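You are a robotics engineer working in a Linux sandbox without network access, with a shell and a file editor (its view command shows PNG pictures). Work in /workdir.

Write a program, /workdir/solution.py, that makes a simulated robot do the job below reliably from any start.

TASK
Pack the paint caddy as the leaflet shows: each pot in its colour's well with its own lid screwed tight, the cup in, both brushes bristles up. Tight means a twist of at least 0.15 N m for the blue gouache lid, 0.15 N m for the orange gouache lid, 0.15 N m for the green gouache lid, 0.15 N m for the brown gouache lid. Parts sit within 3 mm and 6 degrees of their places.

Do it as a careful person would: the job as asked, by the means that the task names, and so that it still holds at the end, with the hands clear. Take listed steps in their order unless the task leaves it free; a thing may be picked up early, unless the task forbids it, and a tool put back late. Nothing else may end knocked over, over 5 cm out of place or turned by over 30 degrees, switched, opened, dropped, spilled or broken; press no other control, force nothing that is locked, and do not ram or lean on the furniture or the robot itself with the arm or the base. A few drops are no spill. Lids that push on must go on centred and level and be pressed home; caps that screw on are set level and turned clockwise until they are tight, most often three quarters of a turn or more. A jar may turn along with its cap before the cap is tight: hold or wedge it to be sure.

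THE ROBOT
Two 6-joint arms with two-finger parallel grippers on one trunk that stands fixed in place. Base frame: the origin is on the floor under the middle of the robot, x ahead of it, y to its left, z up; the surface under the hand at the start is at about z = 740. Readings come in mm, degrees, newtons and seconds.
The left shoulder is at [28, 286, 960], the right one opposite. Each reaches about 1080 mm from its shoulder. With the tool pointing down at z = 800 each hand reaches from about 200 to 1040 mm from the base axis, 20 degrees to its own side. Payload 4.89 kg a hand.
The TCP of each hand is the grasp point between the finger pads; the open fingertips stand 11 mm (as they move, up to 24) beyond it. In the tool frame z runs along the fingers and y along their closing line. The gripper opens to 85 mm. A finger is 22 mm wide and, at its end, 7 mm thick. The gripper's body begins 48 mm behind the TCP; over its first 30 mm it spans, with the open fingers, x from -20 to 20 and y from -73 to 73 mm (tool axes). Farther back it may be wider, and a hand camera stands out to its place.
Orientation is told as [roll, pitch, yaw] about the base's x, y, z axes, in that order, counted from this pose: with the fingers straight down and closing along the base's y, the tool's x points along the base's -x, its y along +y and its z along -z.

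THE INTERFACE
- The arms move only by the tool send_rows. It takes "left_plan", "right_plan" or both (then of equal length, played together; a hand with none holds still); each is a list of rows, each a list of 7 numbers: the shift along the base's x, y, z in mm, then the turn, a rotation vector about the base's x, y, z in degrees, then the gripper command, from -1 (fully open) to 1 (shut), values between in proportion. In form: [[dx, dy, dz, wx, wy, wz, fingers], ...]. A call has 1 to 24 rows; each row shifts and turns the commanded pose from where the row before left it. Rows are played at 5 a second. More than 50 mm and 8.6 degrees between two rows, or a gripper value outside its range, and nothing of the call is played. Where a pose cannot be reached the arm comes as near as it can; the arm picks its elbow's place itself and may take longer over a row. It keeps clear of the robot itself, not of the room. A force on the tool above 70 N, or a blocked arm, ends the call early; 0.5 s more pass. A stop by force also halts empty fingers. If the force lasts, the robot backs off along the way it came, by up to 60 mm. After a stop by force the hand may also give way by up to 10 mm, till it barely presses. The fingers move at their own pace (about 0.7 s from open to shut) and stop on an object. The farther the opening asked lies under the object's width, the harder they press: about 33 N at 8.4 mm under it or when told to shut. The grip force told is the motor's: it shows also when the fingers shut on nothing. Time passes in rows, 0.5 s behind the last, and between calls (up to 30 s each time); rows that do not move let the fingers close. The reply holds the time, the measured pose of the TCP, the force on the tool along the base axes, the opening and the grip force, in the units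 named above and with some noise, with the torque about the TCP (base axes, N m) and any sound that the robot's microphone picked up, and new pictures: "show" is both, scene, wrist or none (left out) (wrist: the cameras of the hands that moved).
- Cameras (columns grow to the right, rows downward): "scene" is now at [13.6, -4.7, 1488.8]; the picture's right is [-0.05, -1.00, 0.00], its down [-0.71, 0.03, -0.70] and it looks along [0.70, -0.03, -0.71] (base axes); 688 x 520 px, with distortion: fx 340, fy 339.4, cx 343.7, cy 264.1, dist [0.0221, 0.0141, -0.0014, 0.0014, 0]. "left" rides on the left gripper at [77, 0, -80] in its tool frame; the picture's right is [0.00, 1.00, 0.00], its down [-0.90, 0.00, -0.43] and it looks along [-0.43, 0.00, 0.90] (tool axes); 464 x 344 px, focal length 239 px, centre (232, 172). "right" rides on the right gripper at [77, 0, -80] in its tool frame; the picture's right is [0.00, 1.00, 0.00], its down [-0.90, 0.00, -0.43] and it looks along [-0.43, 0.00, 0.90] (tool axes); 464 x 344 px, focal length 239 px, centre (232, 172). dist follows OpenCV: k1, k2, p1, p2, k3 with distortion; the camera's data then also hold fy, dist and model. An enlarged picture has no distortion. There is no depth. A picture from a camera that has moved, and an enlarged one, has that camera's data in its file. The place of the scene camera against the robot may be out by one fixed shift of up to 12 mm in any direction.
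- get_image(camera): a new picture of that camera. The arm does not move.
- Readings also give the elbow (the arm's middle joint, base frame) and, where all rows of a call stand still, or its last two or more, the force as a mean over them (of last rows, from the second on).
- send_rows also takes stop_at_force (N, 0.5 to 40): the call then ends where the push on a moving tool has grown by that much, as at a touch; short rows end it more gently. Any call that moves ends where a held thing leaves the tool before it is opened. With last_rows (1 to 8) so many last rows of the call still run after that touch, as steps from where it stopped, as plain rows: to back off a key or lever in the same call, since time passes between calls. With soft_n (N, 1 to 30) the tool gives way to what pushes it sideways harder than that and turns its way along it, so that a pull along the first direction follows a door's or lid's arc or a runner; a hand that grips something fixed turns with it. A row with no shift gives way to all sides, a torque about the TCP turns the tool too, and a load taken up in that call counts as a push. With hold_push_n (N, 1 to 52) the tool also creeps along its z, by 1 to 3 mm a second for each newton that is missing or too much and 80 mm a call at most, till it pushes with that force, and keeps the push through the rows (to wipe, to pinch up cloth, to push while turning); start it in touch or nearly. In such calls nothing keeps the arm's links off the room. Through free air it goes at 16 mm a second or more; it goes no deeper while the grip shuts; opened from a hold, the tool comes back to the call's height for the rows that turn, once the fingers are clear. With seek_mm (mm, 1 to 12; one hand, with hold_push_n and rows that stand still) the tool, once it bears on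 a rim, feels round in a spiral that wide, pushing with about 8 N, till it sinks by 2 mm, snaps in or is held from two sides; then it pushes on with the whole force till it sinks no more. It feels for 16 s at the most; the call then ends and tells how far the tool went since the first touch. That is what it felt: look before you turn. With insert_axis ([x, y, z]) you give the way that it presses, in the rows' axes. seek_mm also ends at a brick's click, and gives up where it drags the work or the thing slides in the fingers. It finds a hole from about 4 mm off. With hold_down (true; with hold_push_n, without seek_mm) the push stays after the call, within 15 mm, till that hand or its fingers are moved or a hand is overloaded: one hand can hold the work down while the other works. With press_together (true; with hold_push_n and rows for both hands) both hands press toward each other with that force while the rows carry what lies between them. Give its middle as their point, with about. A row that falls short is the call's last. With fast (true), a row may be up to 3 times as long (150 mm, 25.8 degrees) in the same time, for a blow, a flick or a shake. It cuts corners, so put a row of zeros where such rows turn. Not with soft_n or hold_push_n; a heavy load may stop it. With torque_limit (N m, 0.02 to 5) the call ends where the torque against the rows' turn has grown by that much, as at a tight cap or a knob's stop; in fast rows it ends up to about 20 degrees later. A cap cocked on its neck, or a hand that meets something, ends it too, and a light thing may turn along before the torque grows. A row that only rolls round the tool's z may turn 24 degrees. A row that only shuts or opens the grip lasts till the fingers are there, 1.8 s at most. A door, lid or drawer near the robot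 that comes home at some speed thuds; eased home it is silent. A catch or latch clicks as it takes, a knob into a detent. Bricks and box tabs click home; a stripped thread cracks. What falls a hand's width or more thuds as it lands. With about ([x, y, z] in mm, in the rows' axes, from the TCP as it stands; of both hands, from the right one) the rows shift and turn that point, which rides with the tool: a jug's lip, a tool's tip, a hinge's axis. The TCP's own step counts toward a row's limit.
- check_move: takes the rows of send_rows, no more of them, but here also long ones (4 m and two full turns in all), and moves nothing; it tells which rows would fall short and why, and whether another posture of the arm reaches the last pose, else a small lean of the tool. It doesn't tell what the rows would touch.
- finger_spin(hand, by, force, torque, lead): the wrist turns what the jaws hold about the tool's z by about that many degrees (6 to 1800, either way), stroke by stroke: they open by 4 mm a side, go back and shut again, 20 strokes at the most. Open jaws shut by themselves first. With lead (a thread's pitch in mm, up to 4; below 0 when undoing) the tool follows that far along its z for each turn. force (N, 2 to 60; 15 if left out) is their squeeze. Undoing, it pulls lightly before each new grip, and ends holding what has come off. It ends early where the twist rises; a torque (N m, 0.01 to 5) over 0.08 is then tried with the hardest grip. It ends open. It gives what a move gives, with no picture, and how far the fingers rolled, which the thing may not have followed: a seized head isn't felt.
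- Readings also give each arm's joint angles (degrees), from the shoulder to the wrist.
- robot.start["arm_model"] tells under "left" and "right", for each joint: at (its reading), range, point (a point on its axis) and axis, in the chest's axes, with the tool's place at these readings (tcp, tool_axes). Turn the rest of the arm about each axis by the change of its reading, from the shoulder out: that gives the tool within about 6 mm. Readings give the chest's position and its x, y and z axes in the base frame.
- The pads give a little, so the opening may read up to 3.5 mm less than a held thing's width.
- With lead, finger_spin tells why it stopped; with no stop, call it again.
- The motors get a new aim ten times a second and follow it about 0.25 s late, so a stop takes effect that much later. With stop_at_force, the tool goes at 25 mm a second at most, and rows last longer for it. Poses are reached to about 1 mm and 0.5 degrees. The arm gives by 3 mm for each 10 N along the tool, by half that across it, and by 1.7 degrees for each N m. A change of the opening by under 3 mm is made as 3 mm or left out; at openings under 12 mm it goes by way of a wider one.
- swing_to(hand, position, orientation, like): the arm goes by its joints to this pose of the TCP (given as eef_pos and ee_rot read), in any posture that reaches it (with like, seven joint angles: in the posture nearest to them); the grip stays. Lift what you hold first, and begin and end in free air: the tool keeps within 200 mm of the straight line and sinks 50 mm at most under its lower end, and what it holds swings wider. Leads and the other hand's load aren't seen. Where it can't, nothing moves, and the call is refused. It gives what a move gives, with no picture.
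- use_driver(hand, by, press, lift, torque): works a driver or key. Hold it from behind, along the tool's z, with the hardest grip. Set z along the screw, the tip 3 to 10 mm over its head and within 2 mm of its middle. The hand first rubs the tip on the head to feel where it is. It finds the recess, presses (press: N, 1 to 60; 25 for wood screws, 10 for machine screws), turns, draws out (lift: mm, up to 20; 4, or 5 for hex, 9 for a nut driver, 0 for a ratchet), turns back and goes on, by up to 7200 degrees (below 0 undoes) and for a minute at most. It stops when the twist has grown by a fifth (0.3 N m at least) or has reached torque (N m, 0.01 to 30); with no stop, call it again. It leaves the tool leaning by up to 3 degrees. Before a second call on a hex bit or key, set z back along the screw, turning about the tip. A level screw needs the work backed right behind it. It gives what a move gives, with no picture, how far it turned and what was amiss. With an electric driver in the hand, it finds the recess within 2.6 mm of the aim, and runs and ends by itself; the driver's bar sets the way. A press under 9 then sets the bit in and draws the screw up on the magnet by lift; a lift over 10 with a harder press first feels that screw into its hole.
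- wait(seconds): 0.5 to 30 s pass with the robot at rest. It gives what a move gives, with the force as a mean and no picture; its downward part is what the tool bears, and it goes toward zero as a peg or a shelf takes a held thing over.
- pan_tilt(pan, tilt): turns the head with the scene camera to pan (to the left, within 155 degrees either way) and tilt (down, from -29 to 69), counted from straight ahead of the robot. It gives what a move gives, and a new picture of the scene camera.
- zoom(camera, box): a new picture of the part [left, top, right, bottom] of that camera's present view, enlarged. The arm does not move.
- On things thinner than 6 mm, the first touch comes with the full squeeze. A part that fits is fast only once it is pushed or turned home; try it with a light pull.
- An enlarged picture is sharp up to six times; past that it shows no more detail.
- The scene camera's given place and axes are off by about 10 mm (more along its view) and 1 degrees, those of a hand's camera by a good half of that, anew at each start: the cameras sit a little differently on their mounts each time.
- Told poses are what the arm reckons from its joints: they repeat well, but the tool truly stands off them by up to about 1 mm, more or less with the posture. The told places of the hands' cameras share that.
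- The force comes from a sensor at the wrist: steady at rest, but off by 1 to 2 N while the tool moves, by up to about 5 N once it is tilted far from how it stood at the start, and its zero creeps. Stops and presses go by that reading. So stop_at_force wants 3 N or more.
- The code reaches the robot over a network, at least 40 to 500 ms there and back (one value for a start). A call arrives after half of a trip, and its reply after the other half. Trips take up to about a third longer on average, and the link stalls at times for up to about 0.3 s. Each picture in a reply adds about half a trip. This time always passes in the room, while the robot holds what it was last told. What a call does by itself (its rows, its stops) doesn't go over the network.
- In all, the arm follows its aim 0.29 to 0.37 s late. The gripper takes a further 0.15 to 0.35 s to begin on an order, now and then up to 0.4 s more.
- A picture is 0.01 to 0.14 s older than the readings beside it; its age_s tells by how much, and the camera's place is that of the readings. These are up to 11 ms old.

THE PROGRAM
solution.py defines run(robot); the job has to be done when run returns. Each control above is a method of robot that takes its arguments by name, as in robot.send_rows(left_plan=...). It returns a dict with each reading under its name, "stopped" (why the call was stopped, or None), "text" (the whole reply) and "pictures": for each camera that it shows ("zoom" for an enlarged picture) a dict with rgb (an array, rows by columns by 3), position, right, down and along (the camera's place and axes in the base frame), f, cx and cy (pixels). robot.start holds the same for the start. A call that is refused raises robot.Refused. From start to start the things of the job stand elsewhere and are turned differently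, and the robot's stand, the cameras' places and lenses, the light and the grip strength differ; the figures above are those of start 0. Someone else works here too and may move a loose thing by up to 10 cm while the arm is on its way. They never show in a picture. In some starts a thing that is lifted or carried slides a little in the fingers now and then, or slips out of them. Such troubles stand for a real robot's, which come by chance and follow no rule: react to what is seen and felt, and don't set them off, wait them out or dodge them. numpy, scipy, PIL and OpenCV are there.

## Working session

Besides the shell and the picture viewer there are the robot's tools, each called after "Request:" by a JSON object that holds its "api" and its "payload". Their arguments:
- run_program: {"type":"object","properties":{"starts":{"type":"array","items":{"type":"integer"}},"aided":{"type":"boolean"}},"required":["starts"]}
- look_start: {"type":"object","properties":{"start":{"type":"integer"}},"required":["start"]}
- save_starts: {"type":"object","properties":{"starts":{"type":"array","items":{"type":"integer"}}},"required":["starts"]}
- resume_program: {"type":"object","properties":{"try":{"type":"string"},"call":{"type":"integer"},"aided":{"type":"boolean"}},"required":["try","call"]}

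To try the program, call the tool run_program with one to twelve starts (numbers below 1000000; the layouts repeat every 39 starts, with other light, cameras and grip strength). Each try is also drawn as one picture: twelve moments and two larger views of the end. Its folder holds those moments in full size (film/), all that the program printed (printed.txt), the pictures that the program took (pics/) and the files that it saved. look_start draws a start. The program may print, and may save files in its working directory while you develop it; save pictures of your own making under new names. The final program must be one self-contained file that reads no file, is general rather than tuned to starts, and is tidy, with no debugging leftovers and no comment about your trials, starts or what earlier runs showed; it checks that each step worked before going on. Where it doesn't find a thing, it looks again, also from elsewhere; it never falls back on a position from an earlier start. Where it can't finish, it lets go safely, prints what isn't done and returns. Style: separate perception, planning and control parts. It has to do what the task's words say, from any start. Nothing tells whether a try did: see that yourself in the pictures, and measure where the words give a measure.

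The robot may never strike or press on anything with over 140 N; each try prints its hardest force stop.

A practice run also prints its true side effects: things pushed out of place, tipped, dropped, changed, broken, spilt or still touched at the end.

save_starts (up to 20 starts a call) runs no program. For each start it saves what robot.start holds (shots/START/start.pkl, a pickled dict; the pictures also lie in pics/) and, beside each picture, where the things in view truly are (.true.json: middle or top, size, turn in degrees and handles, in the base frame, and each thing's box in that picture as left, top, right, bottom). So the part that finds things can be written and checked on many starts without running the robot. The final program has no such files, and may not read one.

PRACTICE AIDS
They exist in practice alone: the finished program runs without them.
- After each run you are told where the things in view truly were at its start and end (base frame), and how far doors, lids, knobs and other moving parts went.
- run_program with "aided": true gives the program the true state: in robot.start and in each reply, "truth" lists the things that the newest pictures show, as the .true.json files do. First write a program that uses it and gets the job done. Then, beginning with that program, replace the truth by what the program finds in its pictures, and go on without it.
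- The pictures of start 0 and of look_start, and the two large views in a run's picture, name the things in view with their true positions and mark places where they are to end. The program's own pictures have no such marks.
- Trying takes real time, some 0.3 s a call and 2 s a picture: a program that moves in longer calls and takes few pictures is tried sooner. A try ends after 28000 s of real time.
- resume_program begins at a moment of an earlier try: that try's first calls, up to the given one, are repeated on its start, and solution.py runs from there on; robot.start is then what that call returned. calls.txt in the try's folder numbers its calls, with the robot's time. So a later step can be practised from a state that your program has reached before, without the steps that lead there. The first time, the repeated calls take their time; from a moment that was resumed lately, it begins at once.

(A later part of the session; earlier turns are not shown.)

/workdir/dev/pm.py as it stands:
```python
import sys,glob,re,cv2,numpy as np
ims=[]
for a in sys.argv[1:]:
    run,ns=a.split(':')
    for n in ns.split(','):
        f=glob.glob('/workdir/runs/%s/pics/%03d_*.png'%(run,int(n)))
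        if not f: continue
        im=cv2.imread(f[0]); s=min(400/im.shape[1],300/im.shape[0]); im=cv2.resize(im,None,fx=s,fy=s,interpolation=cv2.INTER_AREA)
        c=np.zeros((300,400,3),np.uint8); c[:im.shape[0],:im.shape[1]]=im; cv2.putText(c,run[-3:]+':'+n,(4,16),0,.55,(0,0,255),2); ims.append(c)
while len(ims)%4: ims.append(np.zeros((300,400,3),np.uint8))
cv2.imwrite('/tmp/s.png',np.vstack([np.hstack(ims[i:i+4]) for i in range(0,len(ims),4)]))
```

View /tmp/s.png

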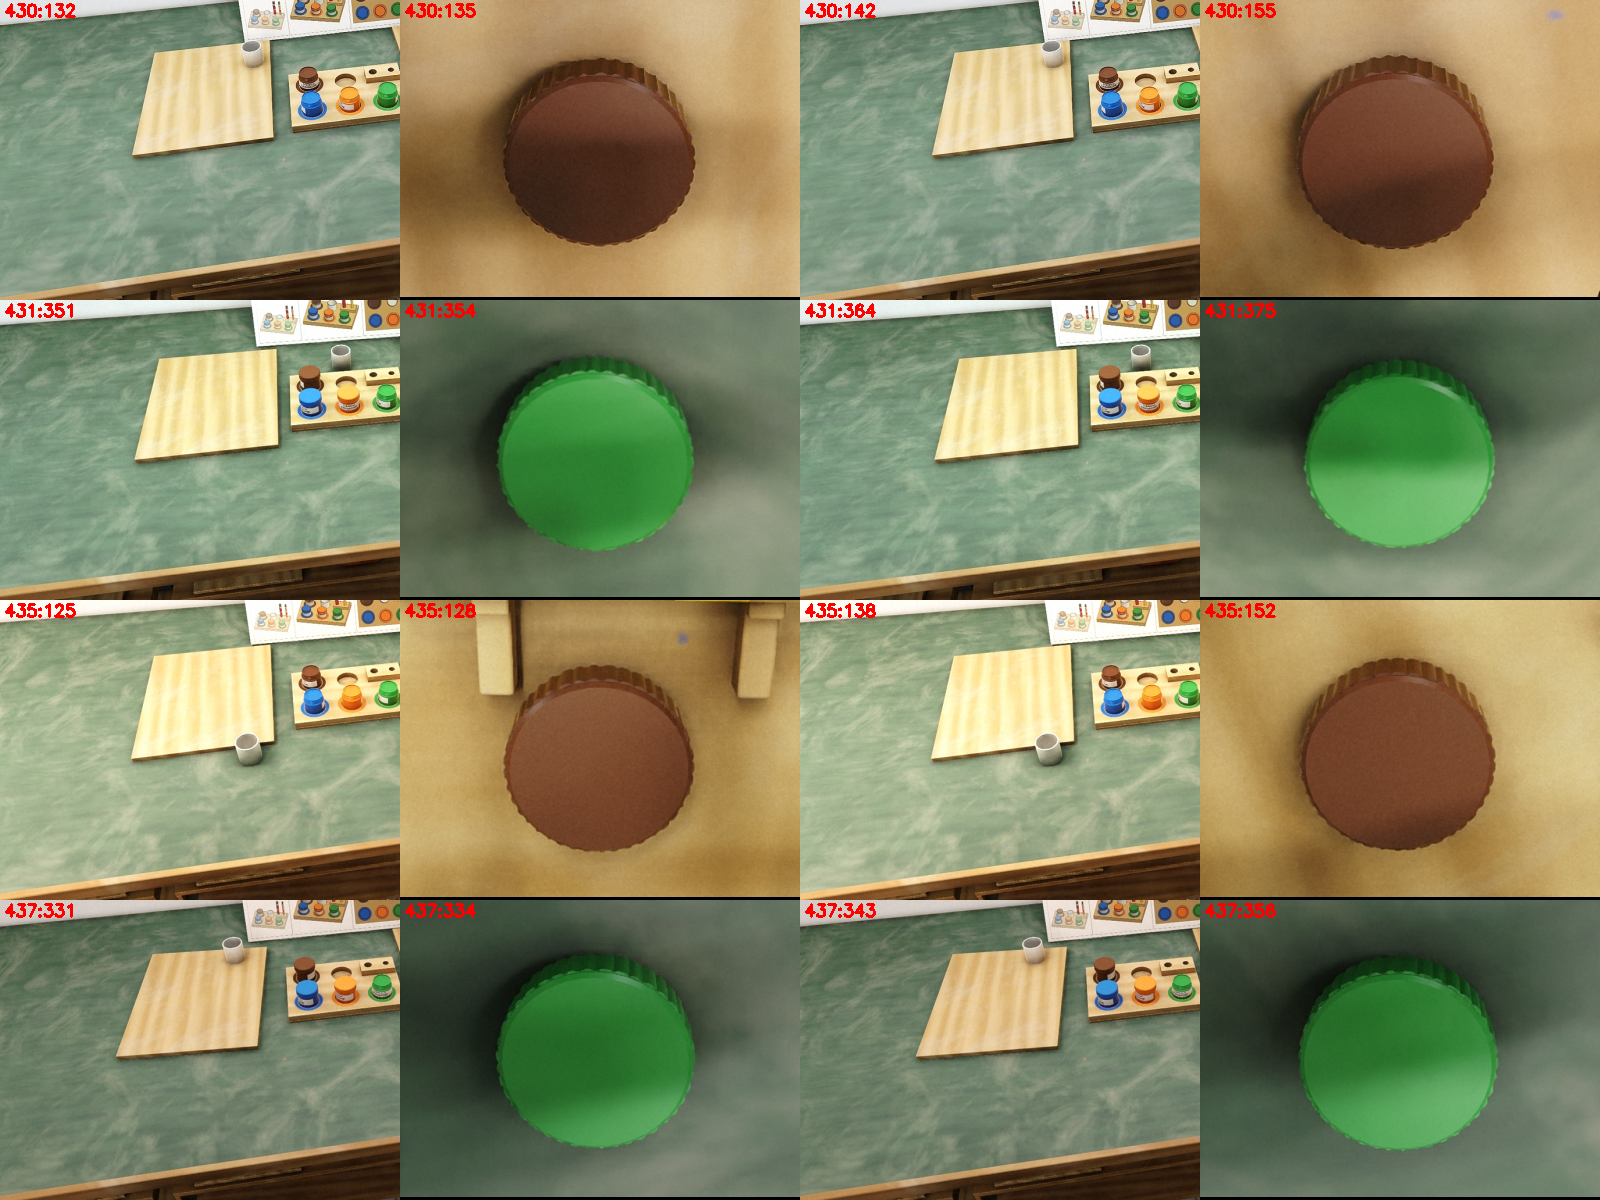

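```bash
cd /workdir; python3 dev/pm.py 034_start430:133,143 034_start431:352,365 034_start435:126,139 034_start437:332,344 034_start435:310,324,326,330
```

```text
(no output)
```

View /tmp/s.png

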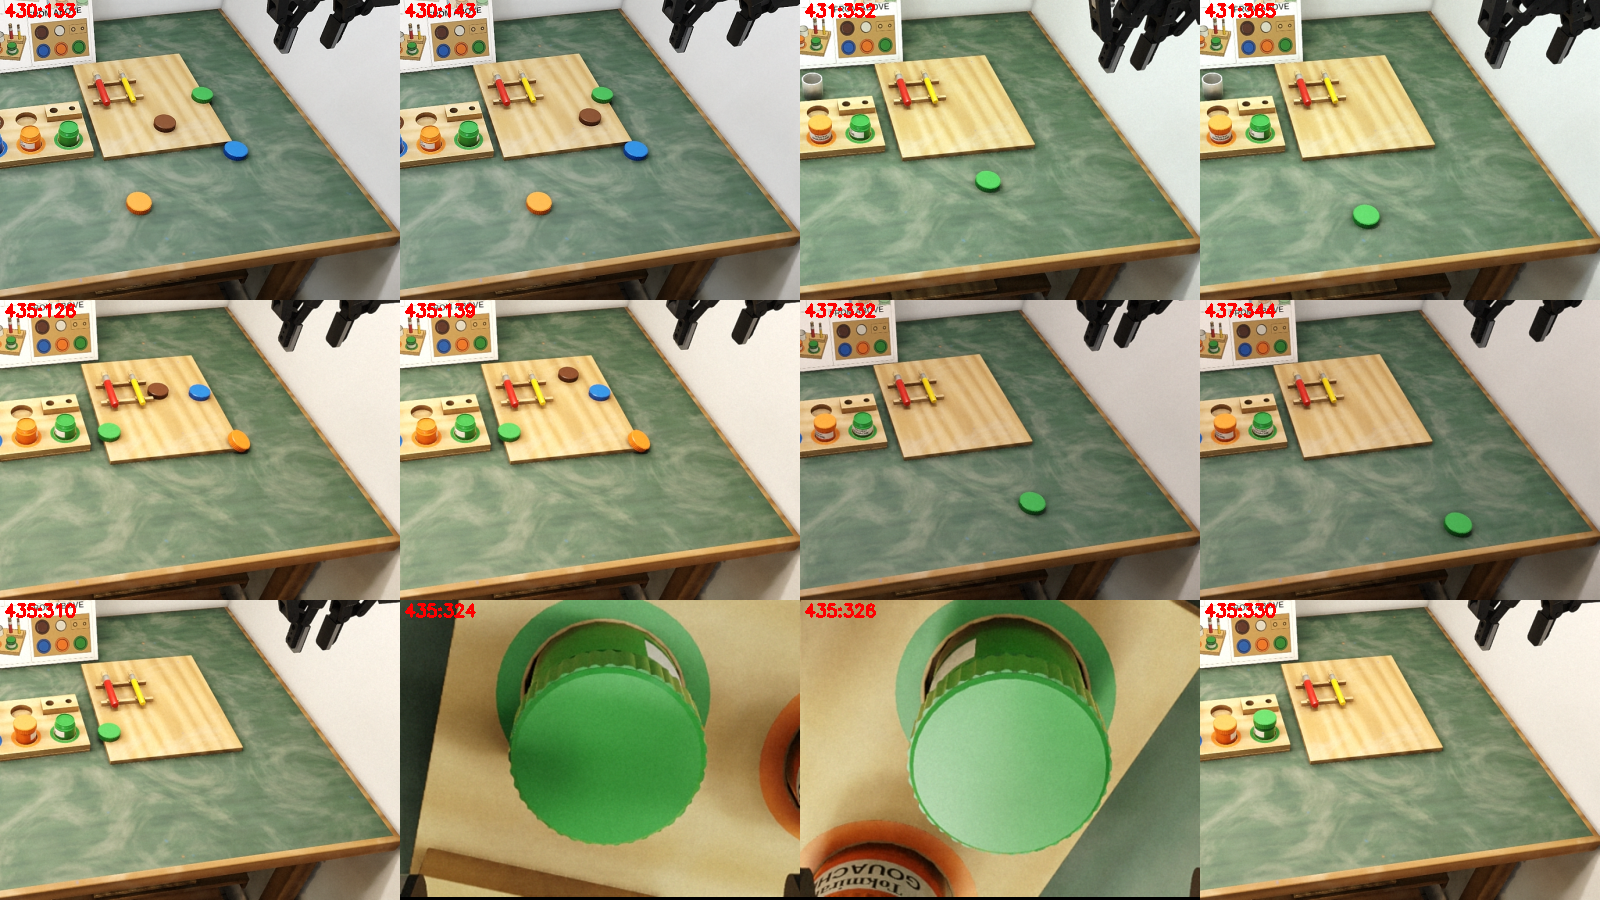

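Request:
{"api": "run_program", "payload": {"starts": [443,444,446,448,449,452,455,456,457,458], "aided": false}}

```text
start 443: the program ran to its end; ended at 944 s after 465 calls; force stops 0; side effects: none; picture: runs/035_start443/film.png
truly, at the start (base frame, mm): wooden paint caddy middle [773.0, -130.0, 758.0], turned -85.0 degrees; blue gouache pot middle [692.0, 236.0, 777.0], turned -175.0 degrees; orange gouache pot middle [833.0, 250.0, 777.0], turned -13.0 degrees; green gouache pot middle [626.0, 10.0, 765.0], turned 85.0 degrees; brown gouache pot middle [616.0, 199.0, 761.0], turned -91.0 degrees; white brush cup middle [888.0, 153.0, 775.0], turned 15.0 degrees; thick stencil brush middle [863.0, -315.0, 770.0], turned -90.0 degrees; thin stencil brush middle [863.0, -375.0, 768.0], turned -90.0 degrees; blue gouache lid middle [851.0, -498.0, 758.0], turned -65.0 degrees; orange gouache lid middle [553.0, -503.0, 746.0], turned 129.0 degrees; green gouache lid middle [571.0, -167.0, 746.0], turned -135.0 degrees; brown gouache lid middle [710.0, -625.0, 746.0], turned 1.0 degrees; paint pot ware board middle [825.0, 160.0, 746.0], turned -90.0 degrees
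truly, at the end (base frame, mm): wooden paint caddy middle [774.0, -129.0, 758.0], turned -85.0 degrees; blue gouache pot middle [729.0, -54.0, 771.0], turned 140.0 degrees; orange gouache pot middle [735.0, -131.0, 771.0], turned 90.0 degrees; green gouache pot middle [743.0, -210.0, 771.0], turned 40.0 degrees; brown gouache pot middle [808.0, -48.0, 771.0], turned 38.0 degrees; white brush cup middle [813.0, -126.0, 769.0], turned -16.0 degrees; thick stencil brush middle [817.0, -187.0, 804.0], turned -38.0 degrees; thin stencil brush middle [821.0, -226.0, 804.0], turned -53.0 degrees; blue gouache lid middle [729.0, -54.0, 793.0], turned 132.0 degrees; orange gouache lid middle [735.0, -131.0, 793.0], turned -32.0 degrees; green gouache lid middle [743.0, -210.0, 793.0], turned 19.0 degrees; brown gouache lid middle [808.0, -48.0, 793.0], turned -118.0 degrees
Trouble: the left hand did not arrive (stopped in row 8 (left hand): the held thing left the tool; the commanded pose is now the measured one)
Trouble: the left hand did not arrive (stopped in row 14 (left hand): the held thing left the tool; the commanded pose is now the measured one)
Trouble: the left hand did not arrive (stopped in row 1 (left hand): the held thing left the tool; the commanded pose is now the measured one)
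The caddy is packed.
Twists (N m): brown lid 0.28, blue lid 0.28, orange lid 0.28, green lid 0.28

start 444: the program ran to its end; ended at 741 s after 375 calls; force stops 0; side effects: none; picture: runs/035_start444/film.png
truly, at the start (base frame, mm): wooden paint caddy middle [822.0, -15.0, 758.0], turned -87.0 degrees; blue gouache pot middle [661.0, 64.0, 765.0], turned 48.0 degrees; orange gouache pot middle [894.0, 320.0, 777.0], turned -15.0 degrees; green gouache pot middle [805.0, 268.0, 777.0], turned 83.0 degrees; brown gouache pot middle [816.0, 365.0, 777.0], turned -79.0 degrees; white brush cup middle [707.0, 342.0, 775.0], turned 148.0 degrees; thick stencil brush middle [913.0, -215.0, 770.0], turned -90.0 degrees; thin stencil brush middle [913.0, -275.0, 768.0], turned -90.0 degrees; blue gouache lid middle [729.0, -182.0, 756.0], turned -97.0 degrees; orange gouache lid middle [596.0, -361.0, 746.0], turned 36.0 degrees; green gouache lid middle [993.0, -155.0, 753.0], turned -23.0 degrees; brown gouache lid middle [915.0, -395.0, 758.0], turned 149.0 degrees; paint pot ware board middle [854.0, 274.0, 746.0], turned -88.0 degrees; lid ware board middle [875.0, -310.0, 753.0], turned -90.0 degrees
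truly, at the end (base frame, mm): wooden paint caddy middle [823.0, -15.0, 758.0], turned -87.0 degrees; blue gouache pot middle [781.0, 60.0, 771.0], turned 26.0 degrees; orange gouache pot middle [784.0, -16.0, 771.0], turned -74.0 degrees; green gouache pot middle [788.0, -93.0, 771.0], turned 35.0 degrees; brown gouache pot middle [858.0, 64.0, 771.0], turned -111.0 degrees; white brush cup middle [862.0, -13.0, 769.0], turned 103.0 degrees; thick stencil brush middle [865.0, -74.0, 804.0], turned -74.0 degrees; thin stencil brush middle [866.0, -114.0, 804.0], turned -59.0 degrees; blue gouache lid middle [781.0, 60.0, 793.0], turned 122.0 degrees; orange gouache lid middle [784.0, -16.0, 793.0], turned -142.0 degrees; green gouache lid middle [788.0, -93.0, 793.0], turned 130.0 degrees; brown gouache lid middle [858.0, 64.0, 793.0], turned -13.0 degrees
The caddy is packed.
Twists (N m): brown lid 0.28, blue lid 0.28, orange lid 0.28, green lid 0.28

start 446: the program ran to its end; ended at 778 s after 373 calls; force stops 0; side effects: none; picture: runs/035_start446/film.png
truly, at the start (base frame, mm): wooden paint caddy middle [775.0, -75.0, 758.0], turned -90.0 degrees; blue gouache pot middle [654.0, 47.0, 765.0], turned -11.0 degrees; orange gouache pot middle [931.0, 227.0, 777.0], turned -19.0 degrees; green gouache pot middle [902.0, 79.0, 777.0], turned -135.0 degrees; brown gouache pot middle [869.0, 224.0, 777.0], turned -179.0 degrees; white brush cup middle [787.0, 210.0, 775.0], turned -174.0 degrees; thick stencil brush middle [863.0, -265.0, 770.0], turned -90.0 degrees; thin stencil brush middle [863.0, -325.0, 768.0], turned -90.0 degrees; blue gouache lid middle [917.0, -160.0, 746.0], turned -149.0 degrees; orange gouache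 lid middle [929.0, -377.0, 758.0], turned 12.0 degrees; green gouache lid middle [777.0, -533.0, 746.0], turned 41.0 degrees; brown gouache lid middle [845.0, -447.0, 758.0], turned 78.0 degrees; paint pot ware board middle [825.0, 210.0, 746.0], turned -90.0 degrees; lid ware board middle [825.0, -360.0, 753.0], turned -90.0 degrees
truly, at the end (base frame, mm): wooden paint caddy middle [776.0, -74.0, 758.0], turned -90.0 degrees; blue gouache pot middle [739.0, 5.0, 771.0], turned -59.0 degrees; orange gouache pot middle [737.0, -73.0, 771.0], turned -65.0 degrees; green gouache pot middle [738.0, -151.0, 771.0], turned 164.0 degrees; brown gouache pot middle [815.0, 5.0, 771.0], turned 136.0 degrees; white brush cup middle [815.0, -73.0, 769.0], turned 142.0 degrees; thick stencil brush middle [814.0, -135.0, 804.0], turned -83.0 degrees; thin stencil brush middle [815.0, -175.0, 804.0], turned -52.0 degrees; blue gouache lid middle [739.0, 5.0, 793.0], turned 2.0 degrees; orange gouache lid middle [737.0, -73.0, 793.0], turned -132.0 degrees; green gouache lid middle [738.0, -151.0, 793.0], turned -78.0 degrees; brown gouache lid middle [815.0, 5.0, 793.0], turned -97.0 degrees
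The caddy is packed.
Twists (N m): brown lid 0.28, blue lid 0.28, orange lid 0.28, green lid 0.28

start 448: the program ran to its end; ended at 773 s after 381 calls; force stops 0; side effects: none; picture: runs/035_start448/film.png
truly, at the start (base frame, mm): wooden paint caddy middle [826.0, -62.0, 758.0], turned -90.0 degrees; blue gouache pot middle [862.0, 303.0, 777.0], turned -177.0 degrees; orange gouache pot middle [841.0, 136.0, 777.0], turned 149.0 degrees; green gouache pot middle [680.0, 108.0, 765.0], turned -24.0 degrees; brown gouache pot middle [693.0, 205.0, 765.0], turned -37.0 degrees; white brush cup middle [780.0, 301.0, 775.0], turned -147.0 degrees; thick stencil brush middle [913.0, -265.0, 770.0], turned -90.0 degrees; thin stencil brush middle [913.0, -325.0, 768.0], turned -90.0 degrees; blue gouache lid middle [981.0, -208.0, 753.0], turned -125.0 degrees; orange gouache lid middle [730.0, -491.0, 756.0], turned -170.0 degrees; green gouache lid middle [961.0, -401.0, 758.0], turned 25.0 degrees; brown gouache lid middle [672.0, -208.0, 746.0], turned -65.0 degrees
truly, at the end (base frame, mm): wooden paint caddy middle [827.0, -62.0, 758.0], turned -90.0 degrees; blue gouache pot middle [787.0, 16.0, 771.0], turned 154.0 degrees; orange gouache pot middle [790.0, -61.0, 771.0], turned 93.0 degrees; green gouache pot middle [789.0, -138.0, 771.0], turned -31.0 degrees; brown gouache pot middle [868.0, 16.0, 771.0], turned -81.0 degrees; white brush cup middle [866.0, -62.0, 769.0], turned 168.0 degrees; thick stencil brush middle [866.0, -123.0, 804.0], turned -75.0 degrees; thin stencil brush middle [865.0, -162.0, 804.0], turned -61.0 degrees; blue gouache lid middle [787.0, 16.0, 793.0], turned 31.0 degrees; orange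 gouache lid middle [790.0, -61.0, 793.0], turned 79.0 degrees; green gouache lid middle [789.0, -138.0, 793.0], turned -141.0 degrees; brown gouache lid middle [868.0, 16.0, 793.0], turned 104.0 degrees
The caddy is packed.
Twists (N m): brown lid 0.28, blue lid 0.28, orange lid 0.28, green lid 0.28

start 449: the program ran to its end; ended at 941 s after 424 calls; force stops 0; side effects: none; picture: runs/035_start449/film.png
truly, at the start (base frame, mm): wooden paint caddy middle [831.0, -27.0, 758.0], turned -90.0 degrees; blue gouache pot middle [657.0, 221.0, 761.0], turned 87.0 degrees; orange gouache pot middle [824.0, 299.0, 777.0], turned -138.0 degrees; green gouache pot middle [912.0, 320.0, 777.0], turned 126.0 degrees; brown gouache pot middle [684.0, 343.0, 765.0], turned -147.0 degrees; white brush cup middle [702.0, 22.0, 763.0], turned -3.0 degrees; thick stencil brush middle [913.0, -215.0, 770.0], turned -90.0 degrees; thin stencil brush middle [913.0, -275.0, 768.0], turned -90.0 degrees; blue gouache lid middle [1007.0, -295.0, 758.0], turned -87.0 degrees; orange gouache lid middle [566.0, -358.0, 746.0], turned 160.0 degrees; green gouache lid middle [759.0, -313.0, 758.0], turned -15.0 degrees; brown gouache lid middle [958.0, -160.0, 754.0], turned 76.0 degrees; lid ware board middle [875.0, -310.0, 753.0], turned -90.0 degrees; paint pot ware board middle [872.0, 282.0, 746.0], turned -89.0 degrees
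truly, at the end (base frame, mm): wooden paint caddy middle [832.0, -27.0, 758.0], turned -91.0 degrees; blue gouache pot middle [795.0, 53.0, 771.0], turned -129.0 degrees; orange gouache pot middle [793.0, -25.0, 771.0], turned 153.0 degrees; green gouache pot middle [791.0, -103.0, 771.0], turned 65.0 degrees; brown gouache pot middle [873.0, 50.0, 771.0], turned 167.0 degrees; white brush cup middle [871.0, -27.0, 769.0], turned 11.0 degrees; thick stencil brush middle [871.0, -87.0, 804.0], turned -76.0 degrees; thin stencil brush middle [870.0, -127.0, 804.0], turned -60.0 degrees; blue gouache lid middle [795.0, 53.0, 793.0], turned 116.0 degrees; orange gouache lid middle [793.0, -25.0, 793.0], turned -7.0 degrees; green gouache lid middle [791.0, -103.0, 793.0], turned 155.0 degrees; brown gouache lid middle [873.0, 50.0, 793.0], turned -162.0 degrees
Trouble: the brown pot may not be where it seemed to be
The caddy is packed.
Twists (N m): brown lid 0.28, blue lid 0.28, orange lid 0.28, green lid 0.28

start 452: the program ran to its end; ended at 860 s after 417 calls; force stops 0; side effects: none; picture: runs/035_start452/film.png
truly, at the start (base frame, mm): wooden paint caddy middle [835.0, -80.0, 758.0], turned -92.0 degrees; blue gouache pot middle [674.0, -30.0, 765.0], turned -11.0 degrees; orange gouache pot middle [1002.0, -9.0, 765.0], turned 172.0 degrees; green gouache pot middle [976.0, 114.0, 777.0], turned 51.0 degrees; brown gouache pot middle [924.0, 277.0, 777.0], turned 142.0 degrees; white brush cup middle [712.0, 303.0, 775.0], turned 68.0 degrees; thick stencil brush middle [913.0, -265.0, 770.0], turned -90.0 degrees; thin stencil brush middle [913.0, -325.0, 768.0], turned -90.0 degrees; blue gouache lid middle [673.0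, -94.0, 746.0], turned -180.0 degrees; orange gouache lid middle [804.0, -395.0, 758.0], turned -169.0 degrees; green gouache lid middle [876.0, -459.0, 758.0], turned 16.0 degrees; brown gouache lid middle [628.0, -244.0, 746.0], turned 105.0 degrees; lid ware board middle [875.0, -360.0, 753.0], turned -90.0 degrees
truly, at the end (base frame, mm): wooden paint caddy middle [836.0, -80.0, 758.0], turned -92.0 degrees; blue gouache pot middle [802.0, -1.0, 771.0], turned -16.0 degrees; orange gouache pot middle [798.0, -78.0, 771.0], turned 133.0 degrees; green gouache pot middle [795.0, -156.0, 771.0], turned -5.0 degrees; brown gouache pot middle [879.0, -3.0, 771.0], turned 112.0 degrees; white brush cup middle [875.0, -81.0, 769.0], turned 131.0 degrees; thick stencil brush middle [873.0, -142.0, 804.0], turned -82.0 degrees; thin stencil brush middle [871.0, -181.0, 804.0], turned -62.0 degrees; blue gouache lid middle [802.0, -1.0, 793.0], turned -15.0 degrees; orange gouache lid middle [798.0, -78.0, 793.0], turned 20.0 degrees; green gouache lid middle [795.0, -156.0, 793.0], turned -141.0 degrees; brown gouache lid middle [879.0, -3.0, 793.0], turned -74.0 degrees
Trouble: the left hand did not arrive (stopped in row 13 (left hand): the held thing left the tool; the commanded pose is now the measured one)
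Trouble: the right hand did not arrive (stopped in row 4 (right hand): the held thing left the tool; the commanded pose is now the measured one)
The caddy is packed.
Twists (N m): brown lid 0.28, blue lid 0.28, orange lid 0.28, green lid 0.28

start 455: the program ran to its end; ended at 753 s after 378 calls; force stops 0; side effects: none; picture: runs/035_start455/film.png
truly, at the start (base frame, mm): wooden paint caddy middle [825.0, -25.0, 758.0], turned -90.0 degrees; blue gouache pot middle [682.0, 181.0, 765.0], turned 164.0 degrees; orange gouache pot middle [776.0, 334.0, 777.0], turned -70.0 degrees; green gouache pot middle [928.0, 196.0, 777.0], turned 95.0 degrees; brown gouache pot middle [911.0, 134.0, 777.0], turned 89.0 degrees; white brush cup middle [851.0, 320.0, 775.0], turned -154.0 degrees; thick stencil brush middle [896.0, -220.0, 770.0], turned -94.0 degrees; thin stencil brush middle [892.0, -280.0, 768.0], turned -94.0 degrees; blue gouache lid middle [940.0, -357.0, 758.0], turned 76.0 degrees; orange gouache lid middle [790.0, -241.0, 758.0], turned 137.0 degrees; green gouache lid middle [979.0, -22.0, 746.0], turned 59.0 degrees; brown gouache lid middle [868.0, -418.0, 758.0], turned -81.0 degrees; lid ware board middle [852.0, -313.0, 753.0], turned -94.0 degrees
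truly, at the end (base frame, mm): wooden paint caddy middle [827.0, -25.0, 758.0], turned -90.0 degrees; blue gouache pot middle [788.0, 54.0, 771.0], turned 147.0 degrees; orange gouache pot middle [788.0, -23.0, 771.0], turned -123.0 degrees; green gouache pot middle [789.0, -102.0, 771.0], turned 35.0 degrees; brown gouache pot middle [865.0, 54.0, 771.0], turned 19.0 degrees; white brush cup middle [866.0, -25.0, 769.0], turned 160.0 degrees; thick stencil brush middle [865.0, -85.0, 804.0], turned -74.0 degrees; thin stencil brush middle [865.0, -125.0, 804.0], turned -30.0 degrees; blue gouache lid middle [788.0, 54.0, 793.0], turned -69.0 degrees; orange gouache lid middle [788.0, -23.0, 793.0], turned -46.0 degrees; green gouache lid middle [789.0, -102.0, 793.0], turned -151.0 degrees; brown gouache lid middle [865.0, 54.0, 793.0], turned 123.0 degrees
The caddy is packed.
Twists (N m): brown lid 0.28, blue lid 0.28, orange lid 0.28, green lid 0.28

start 456: the program ran to its end; ended at 749 s after 362 calls; force stops 0; side effects: none; picture: runs/035_start456/film.png
truly, at the start (base frame, mm): wooden paint caddy middle [815.0, -19.0, 758.0], turned -90.0 degrees; blue gouache pot middle [678.0, 111.0, 765.0], turned 115.0 degrees; orange gouache pot middle [806.0, 359.0, 777.0], turned -50.0 degrees; green gouache pot middle [809.0, 278.0, 777.0], turned -131.0 degrees; brown gouache pot middle [1019.0, 232.0, 777.0], turned -18.0 degrees; white brush cup middle [908.0, 225.0, 775.0], turned -119.0 degrees; thick stencil brush middle [909.0, -222.0, 770.0], turned -95.0 degrees; thin stencil brush middle [903.0, -282.0, 768.0], turned -95.0 degrees; blue gouache lid middle [806.0, -338.0, 758.0], turned 66.0 degrees; orange gouache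 lid middle [824.0, -419.0, 758.0], turned 2.0 degrees; green gouache lid middle [965.0, -45.0, 746.0], turned -42.0 degrees; brown gouache lid middle [897.0, -426.0, 758.0], turned -118.0 degrees; paint pot ware board middle [875.0, 260.0, 746.0], turned -90.0 degrees; lid ware board middle [862.0, -314.0, 753.0], turned -95.0 degrees
truly, at the end (base frame, mm): wooden paint caddy middle [817.0, -19.0, 758.0], turned -90.0 degrees; blue gouache pot middle [779.0, 60.0, 771.0], turned 92.0 degrees; orange gouache pot middle [777.0, -18.0, 771.0], turned -131.0 degrees; green gouache pot middle [778.0, -95.0, 771.0], turned 174.0 degrees; brown gouache pot middle [857.0, 59.0, 771.0], turned -32.0 degrees; white brush cup middle [856.0, -19.0, 769.0], turned -164.0 degrees; thick stencil brush middle [856.0, -79.0, 804.0], turned -75.0 degrees; thin stencil brush middle [856.0, -119.0, 804.0], turned -29.0 degrees; blue gouache lid middle [779.0, 60.0, 793.0], turned -100.0 degrees; orange gouache lid middle [777.0, -18.0, 793.0], turned -162.0 degrees; green gouache lid middle [778.0, -95.0, 793.0], turned 117.0 degrees; brown gouache lid middle [857.0, 59.0, 793.0], turned 93.0 degrees
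The caddy is packed.
Twists (N m): brown lid 0.28, blue lid 0.28, orange lid 0.28, green lid 0.28

start 457: the program ran to its end; ended at 822 s after 408 calls; force stops 0; side effects: none; picture: runs/035_start457/film.png
truly, at the start (base frame, mm): wooden paint caddy middle [875.0, -75.0, 758.0], turned -90.0 degrees; blue gouache pot middle [732.0, 146.0, 765.0], turned 153.0 degrees; orange gouache pot middle [1002.0, 145.0, 777.0], turned -3.0 degrees; green gouache pot middle [818.0, 319.0, 777.0], turned 123.0 degrees; brown gouache pot middle [998.0, -27.0, 765.0], turned 66.0 degrees; white brush cup middle [884.0, 136.0, 775.0], turned 40.0 degrees; thick stencil brush middle [963.0, -265.0, 770.0], turned -90.0 degrees; thin stencil brush middle [963.0, -325.0, 768.0], turned -90.0 degrees; blue gouache lid middle [758.0, -325.0, 756.0], turned 104.0 degrees; orange gouache lid middle [823.0, -507.0, 754.0], turned 94.0 degrees; green gouache lid middle [976.0, -412.0, 758.0], turned 80.0 degrees; brown gouache lid middle [647.0, -413.0, 746.0], turned 171.0 degrees; lid ware board middle [925.0, -360.0, 753.0], turned -90.0 degrees
truly, at the end (base frame, mm): wooden paint caddy middle [876.0, -74.0, 758.0], turned -90.0 degrees; blue gouache pot middle [837.0, 5.0, 771.0], turned 120.0 degrees; orange gouache pot middle [838.0, -73.0, 771.0], turned -96.0 degrees; green gouache pot middle [838.0, -152.0, 771.0], turned 29.0 degrees; brown gouache pot middle [916.0, 5.0, 771.0], turned 51.0 degrees; white brush cup middle [915.0, -75.0, 769.0], turned 40.0 degrees; thick stencil brush middle [916.0, -135.0, 804.0], turned -74.0 degrees; thin stencil brush middle [915.0, -175.0, 804.0], turned -60.0 degrees; blue gouache lid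 middle [837.0, 5.0, 793.0], turned -33.0 degrees; orange gouache lid middle [838.0, -73.0, 793.0], turned -71.0 degrees; green gouache lid middle [838.0, -152.0, 793.0], turned -129.0 degrees; brown gouache lid middle [916.0, 5.0, 793.0], turned 8.0 degrees
The caddy is packed.
Twists (N m): brown lid 0.28, blue lid 0.28, orange lid 0.28, green lid 0.28

start 458: the program ran to its end; ended at 978 s after 419 calls; force stops 0; side effects: none; picture: runs/035_start458/film.png
truly, at the start (base frame, mm): wooden paint caddy middle [831.0, -17.0, 758.0], turned -88.0 degrees; blue gouache pot middle [1000.0, 76.0, 761.0], turned 0.0 degrees; orange gouache pot middle [750.0, 326.0, 777.0], turned -98.0 degrees; green gouache pot middle [685.0, 106.0, 765.0], turned 104.0 degrees; brown gouache pot middle [667.0, -6.0, 765.0], turned 111.0 degrees; white brush cup middle [827.0, 258.0, 775.0], turned -126.0 degrees; thick stencil brush middle [913.0, -215.0, 770.0], turned -90.0 degrees; thin stencil brush middle [913.0, -275.0, 768.0], turned -90.0 degrees; blue gouache lid middle [711.0, -274.0, 757.0], turned -14.0 degrees; orange gouache lid middle [654.0, -390.0, 746.0], turned -117.0 degrees; green gouache lid middle [668.0, -134.0, 746.0], turned -36.0 degrees; brown gouache lid middle [882.0, -454.0, 755.0], turned 59.0 degrees; lid ware board middle [875.0, -310.0, 753.0], turned -90.0 degrees; paint pot ware board middle [875.0, 260.0, 746.0], turned -90.0 degrees
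truly, at the end (base frame, mm): wooden paint caddy middle [832.0, -16.0, 758.0], turned -88.0 degrees; blue gouache pot middle [790.0, 60.0, 771.0], turned -3.0 degrees; orange gouache pot middle [795.0, -17.0, 771.0], turned -144.0 degrees; green gouache pot middle [796.0, -96.0, 771.0], turned 56.0 degrees; brown gouache pot middle [868.0, 62.0, 771.0], turned 115.0 degrees; white brush cup middle [871.0, -14.0, 769.0], turned -171.0 degrees; thick stencil brush middle [873.0, -74.0, 804.0], turned -76.0 degrees; thin stencil brush middle [874.0, -114.0, 804.0], turned -61.0 degrees; blue gouache lid middle [790.0, 60.0, 793.0], turned 151.0 degrees; orange gouache lid middle [795.0, -17.0, 793.0], turned 79.0 degrees; green gouache lid middle [796.0, -96.0, 793.0], turned 82.0 degrees; brown gouache lid middle [868.0, 62.0, 793.0], turned -50.0 degrees
The caddy is packed.
Twists (N m): brown lid 0.28, blue lid 0.28, orange lid 0.28, green lid 0.28
```

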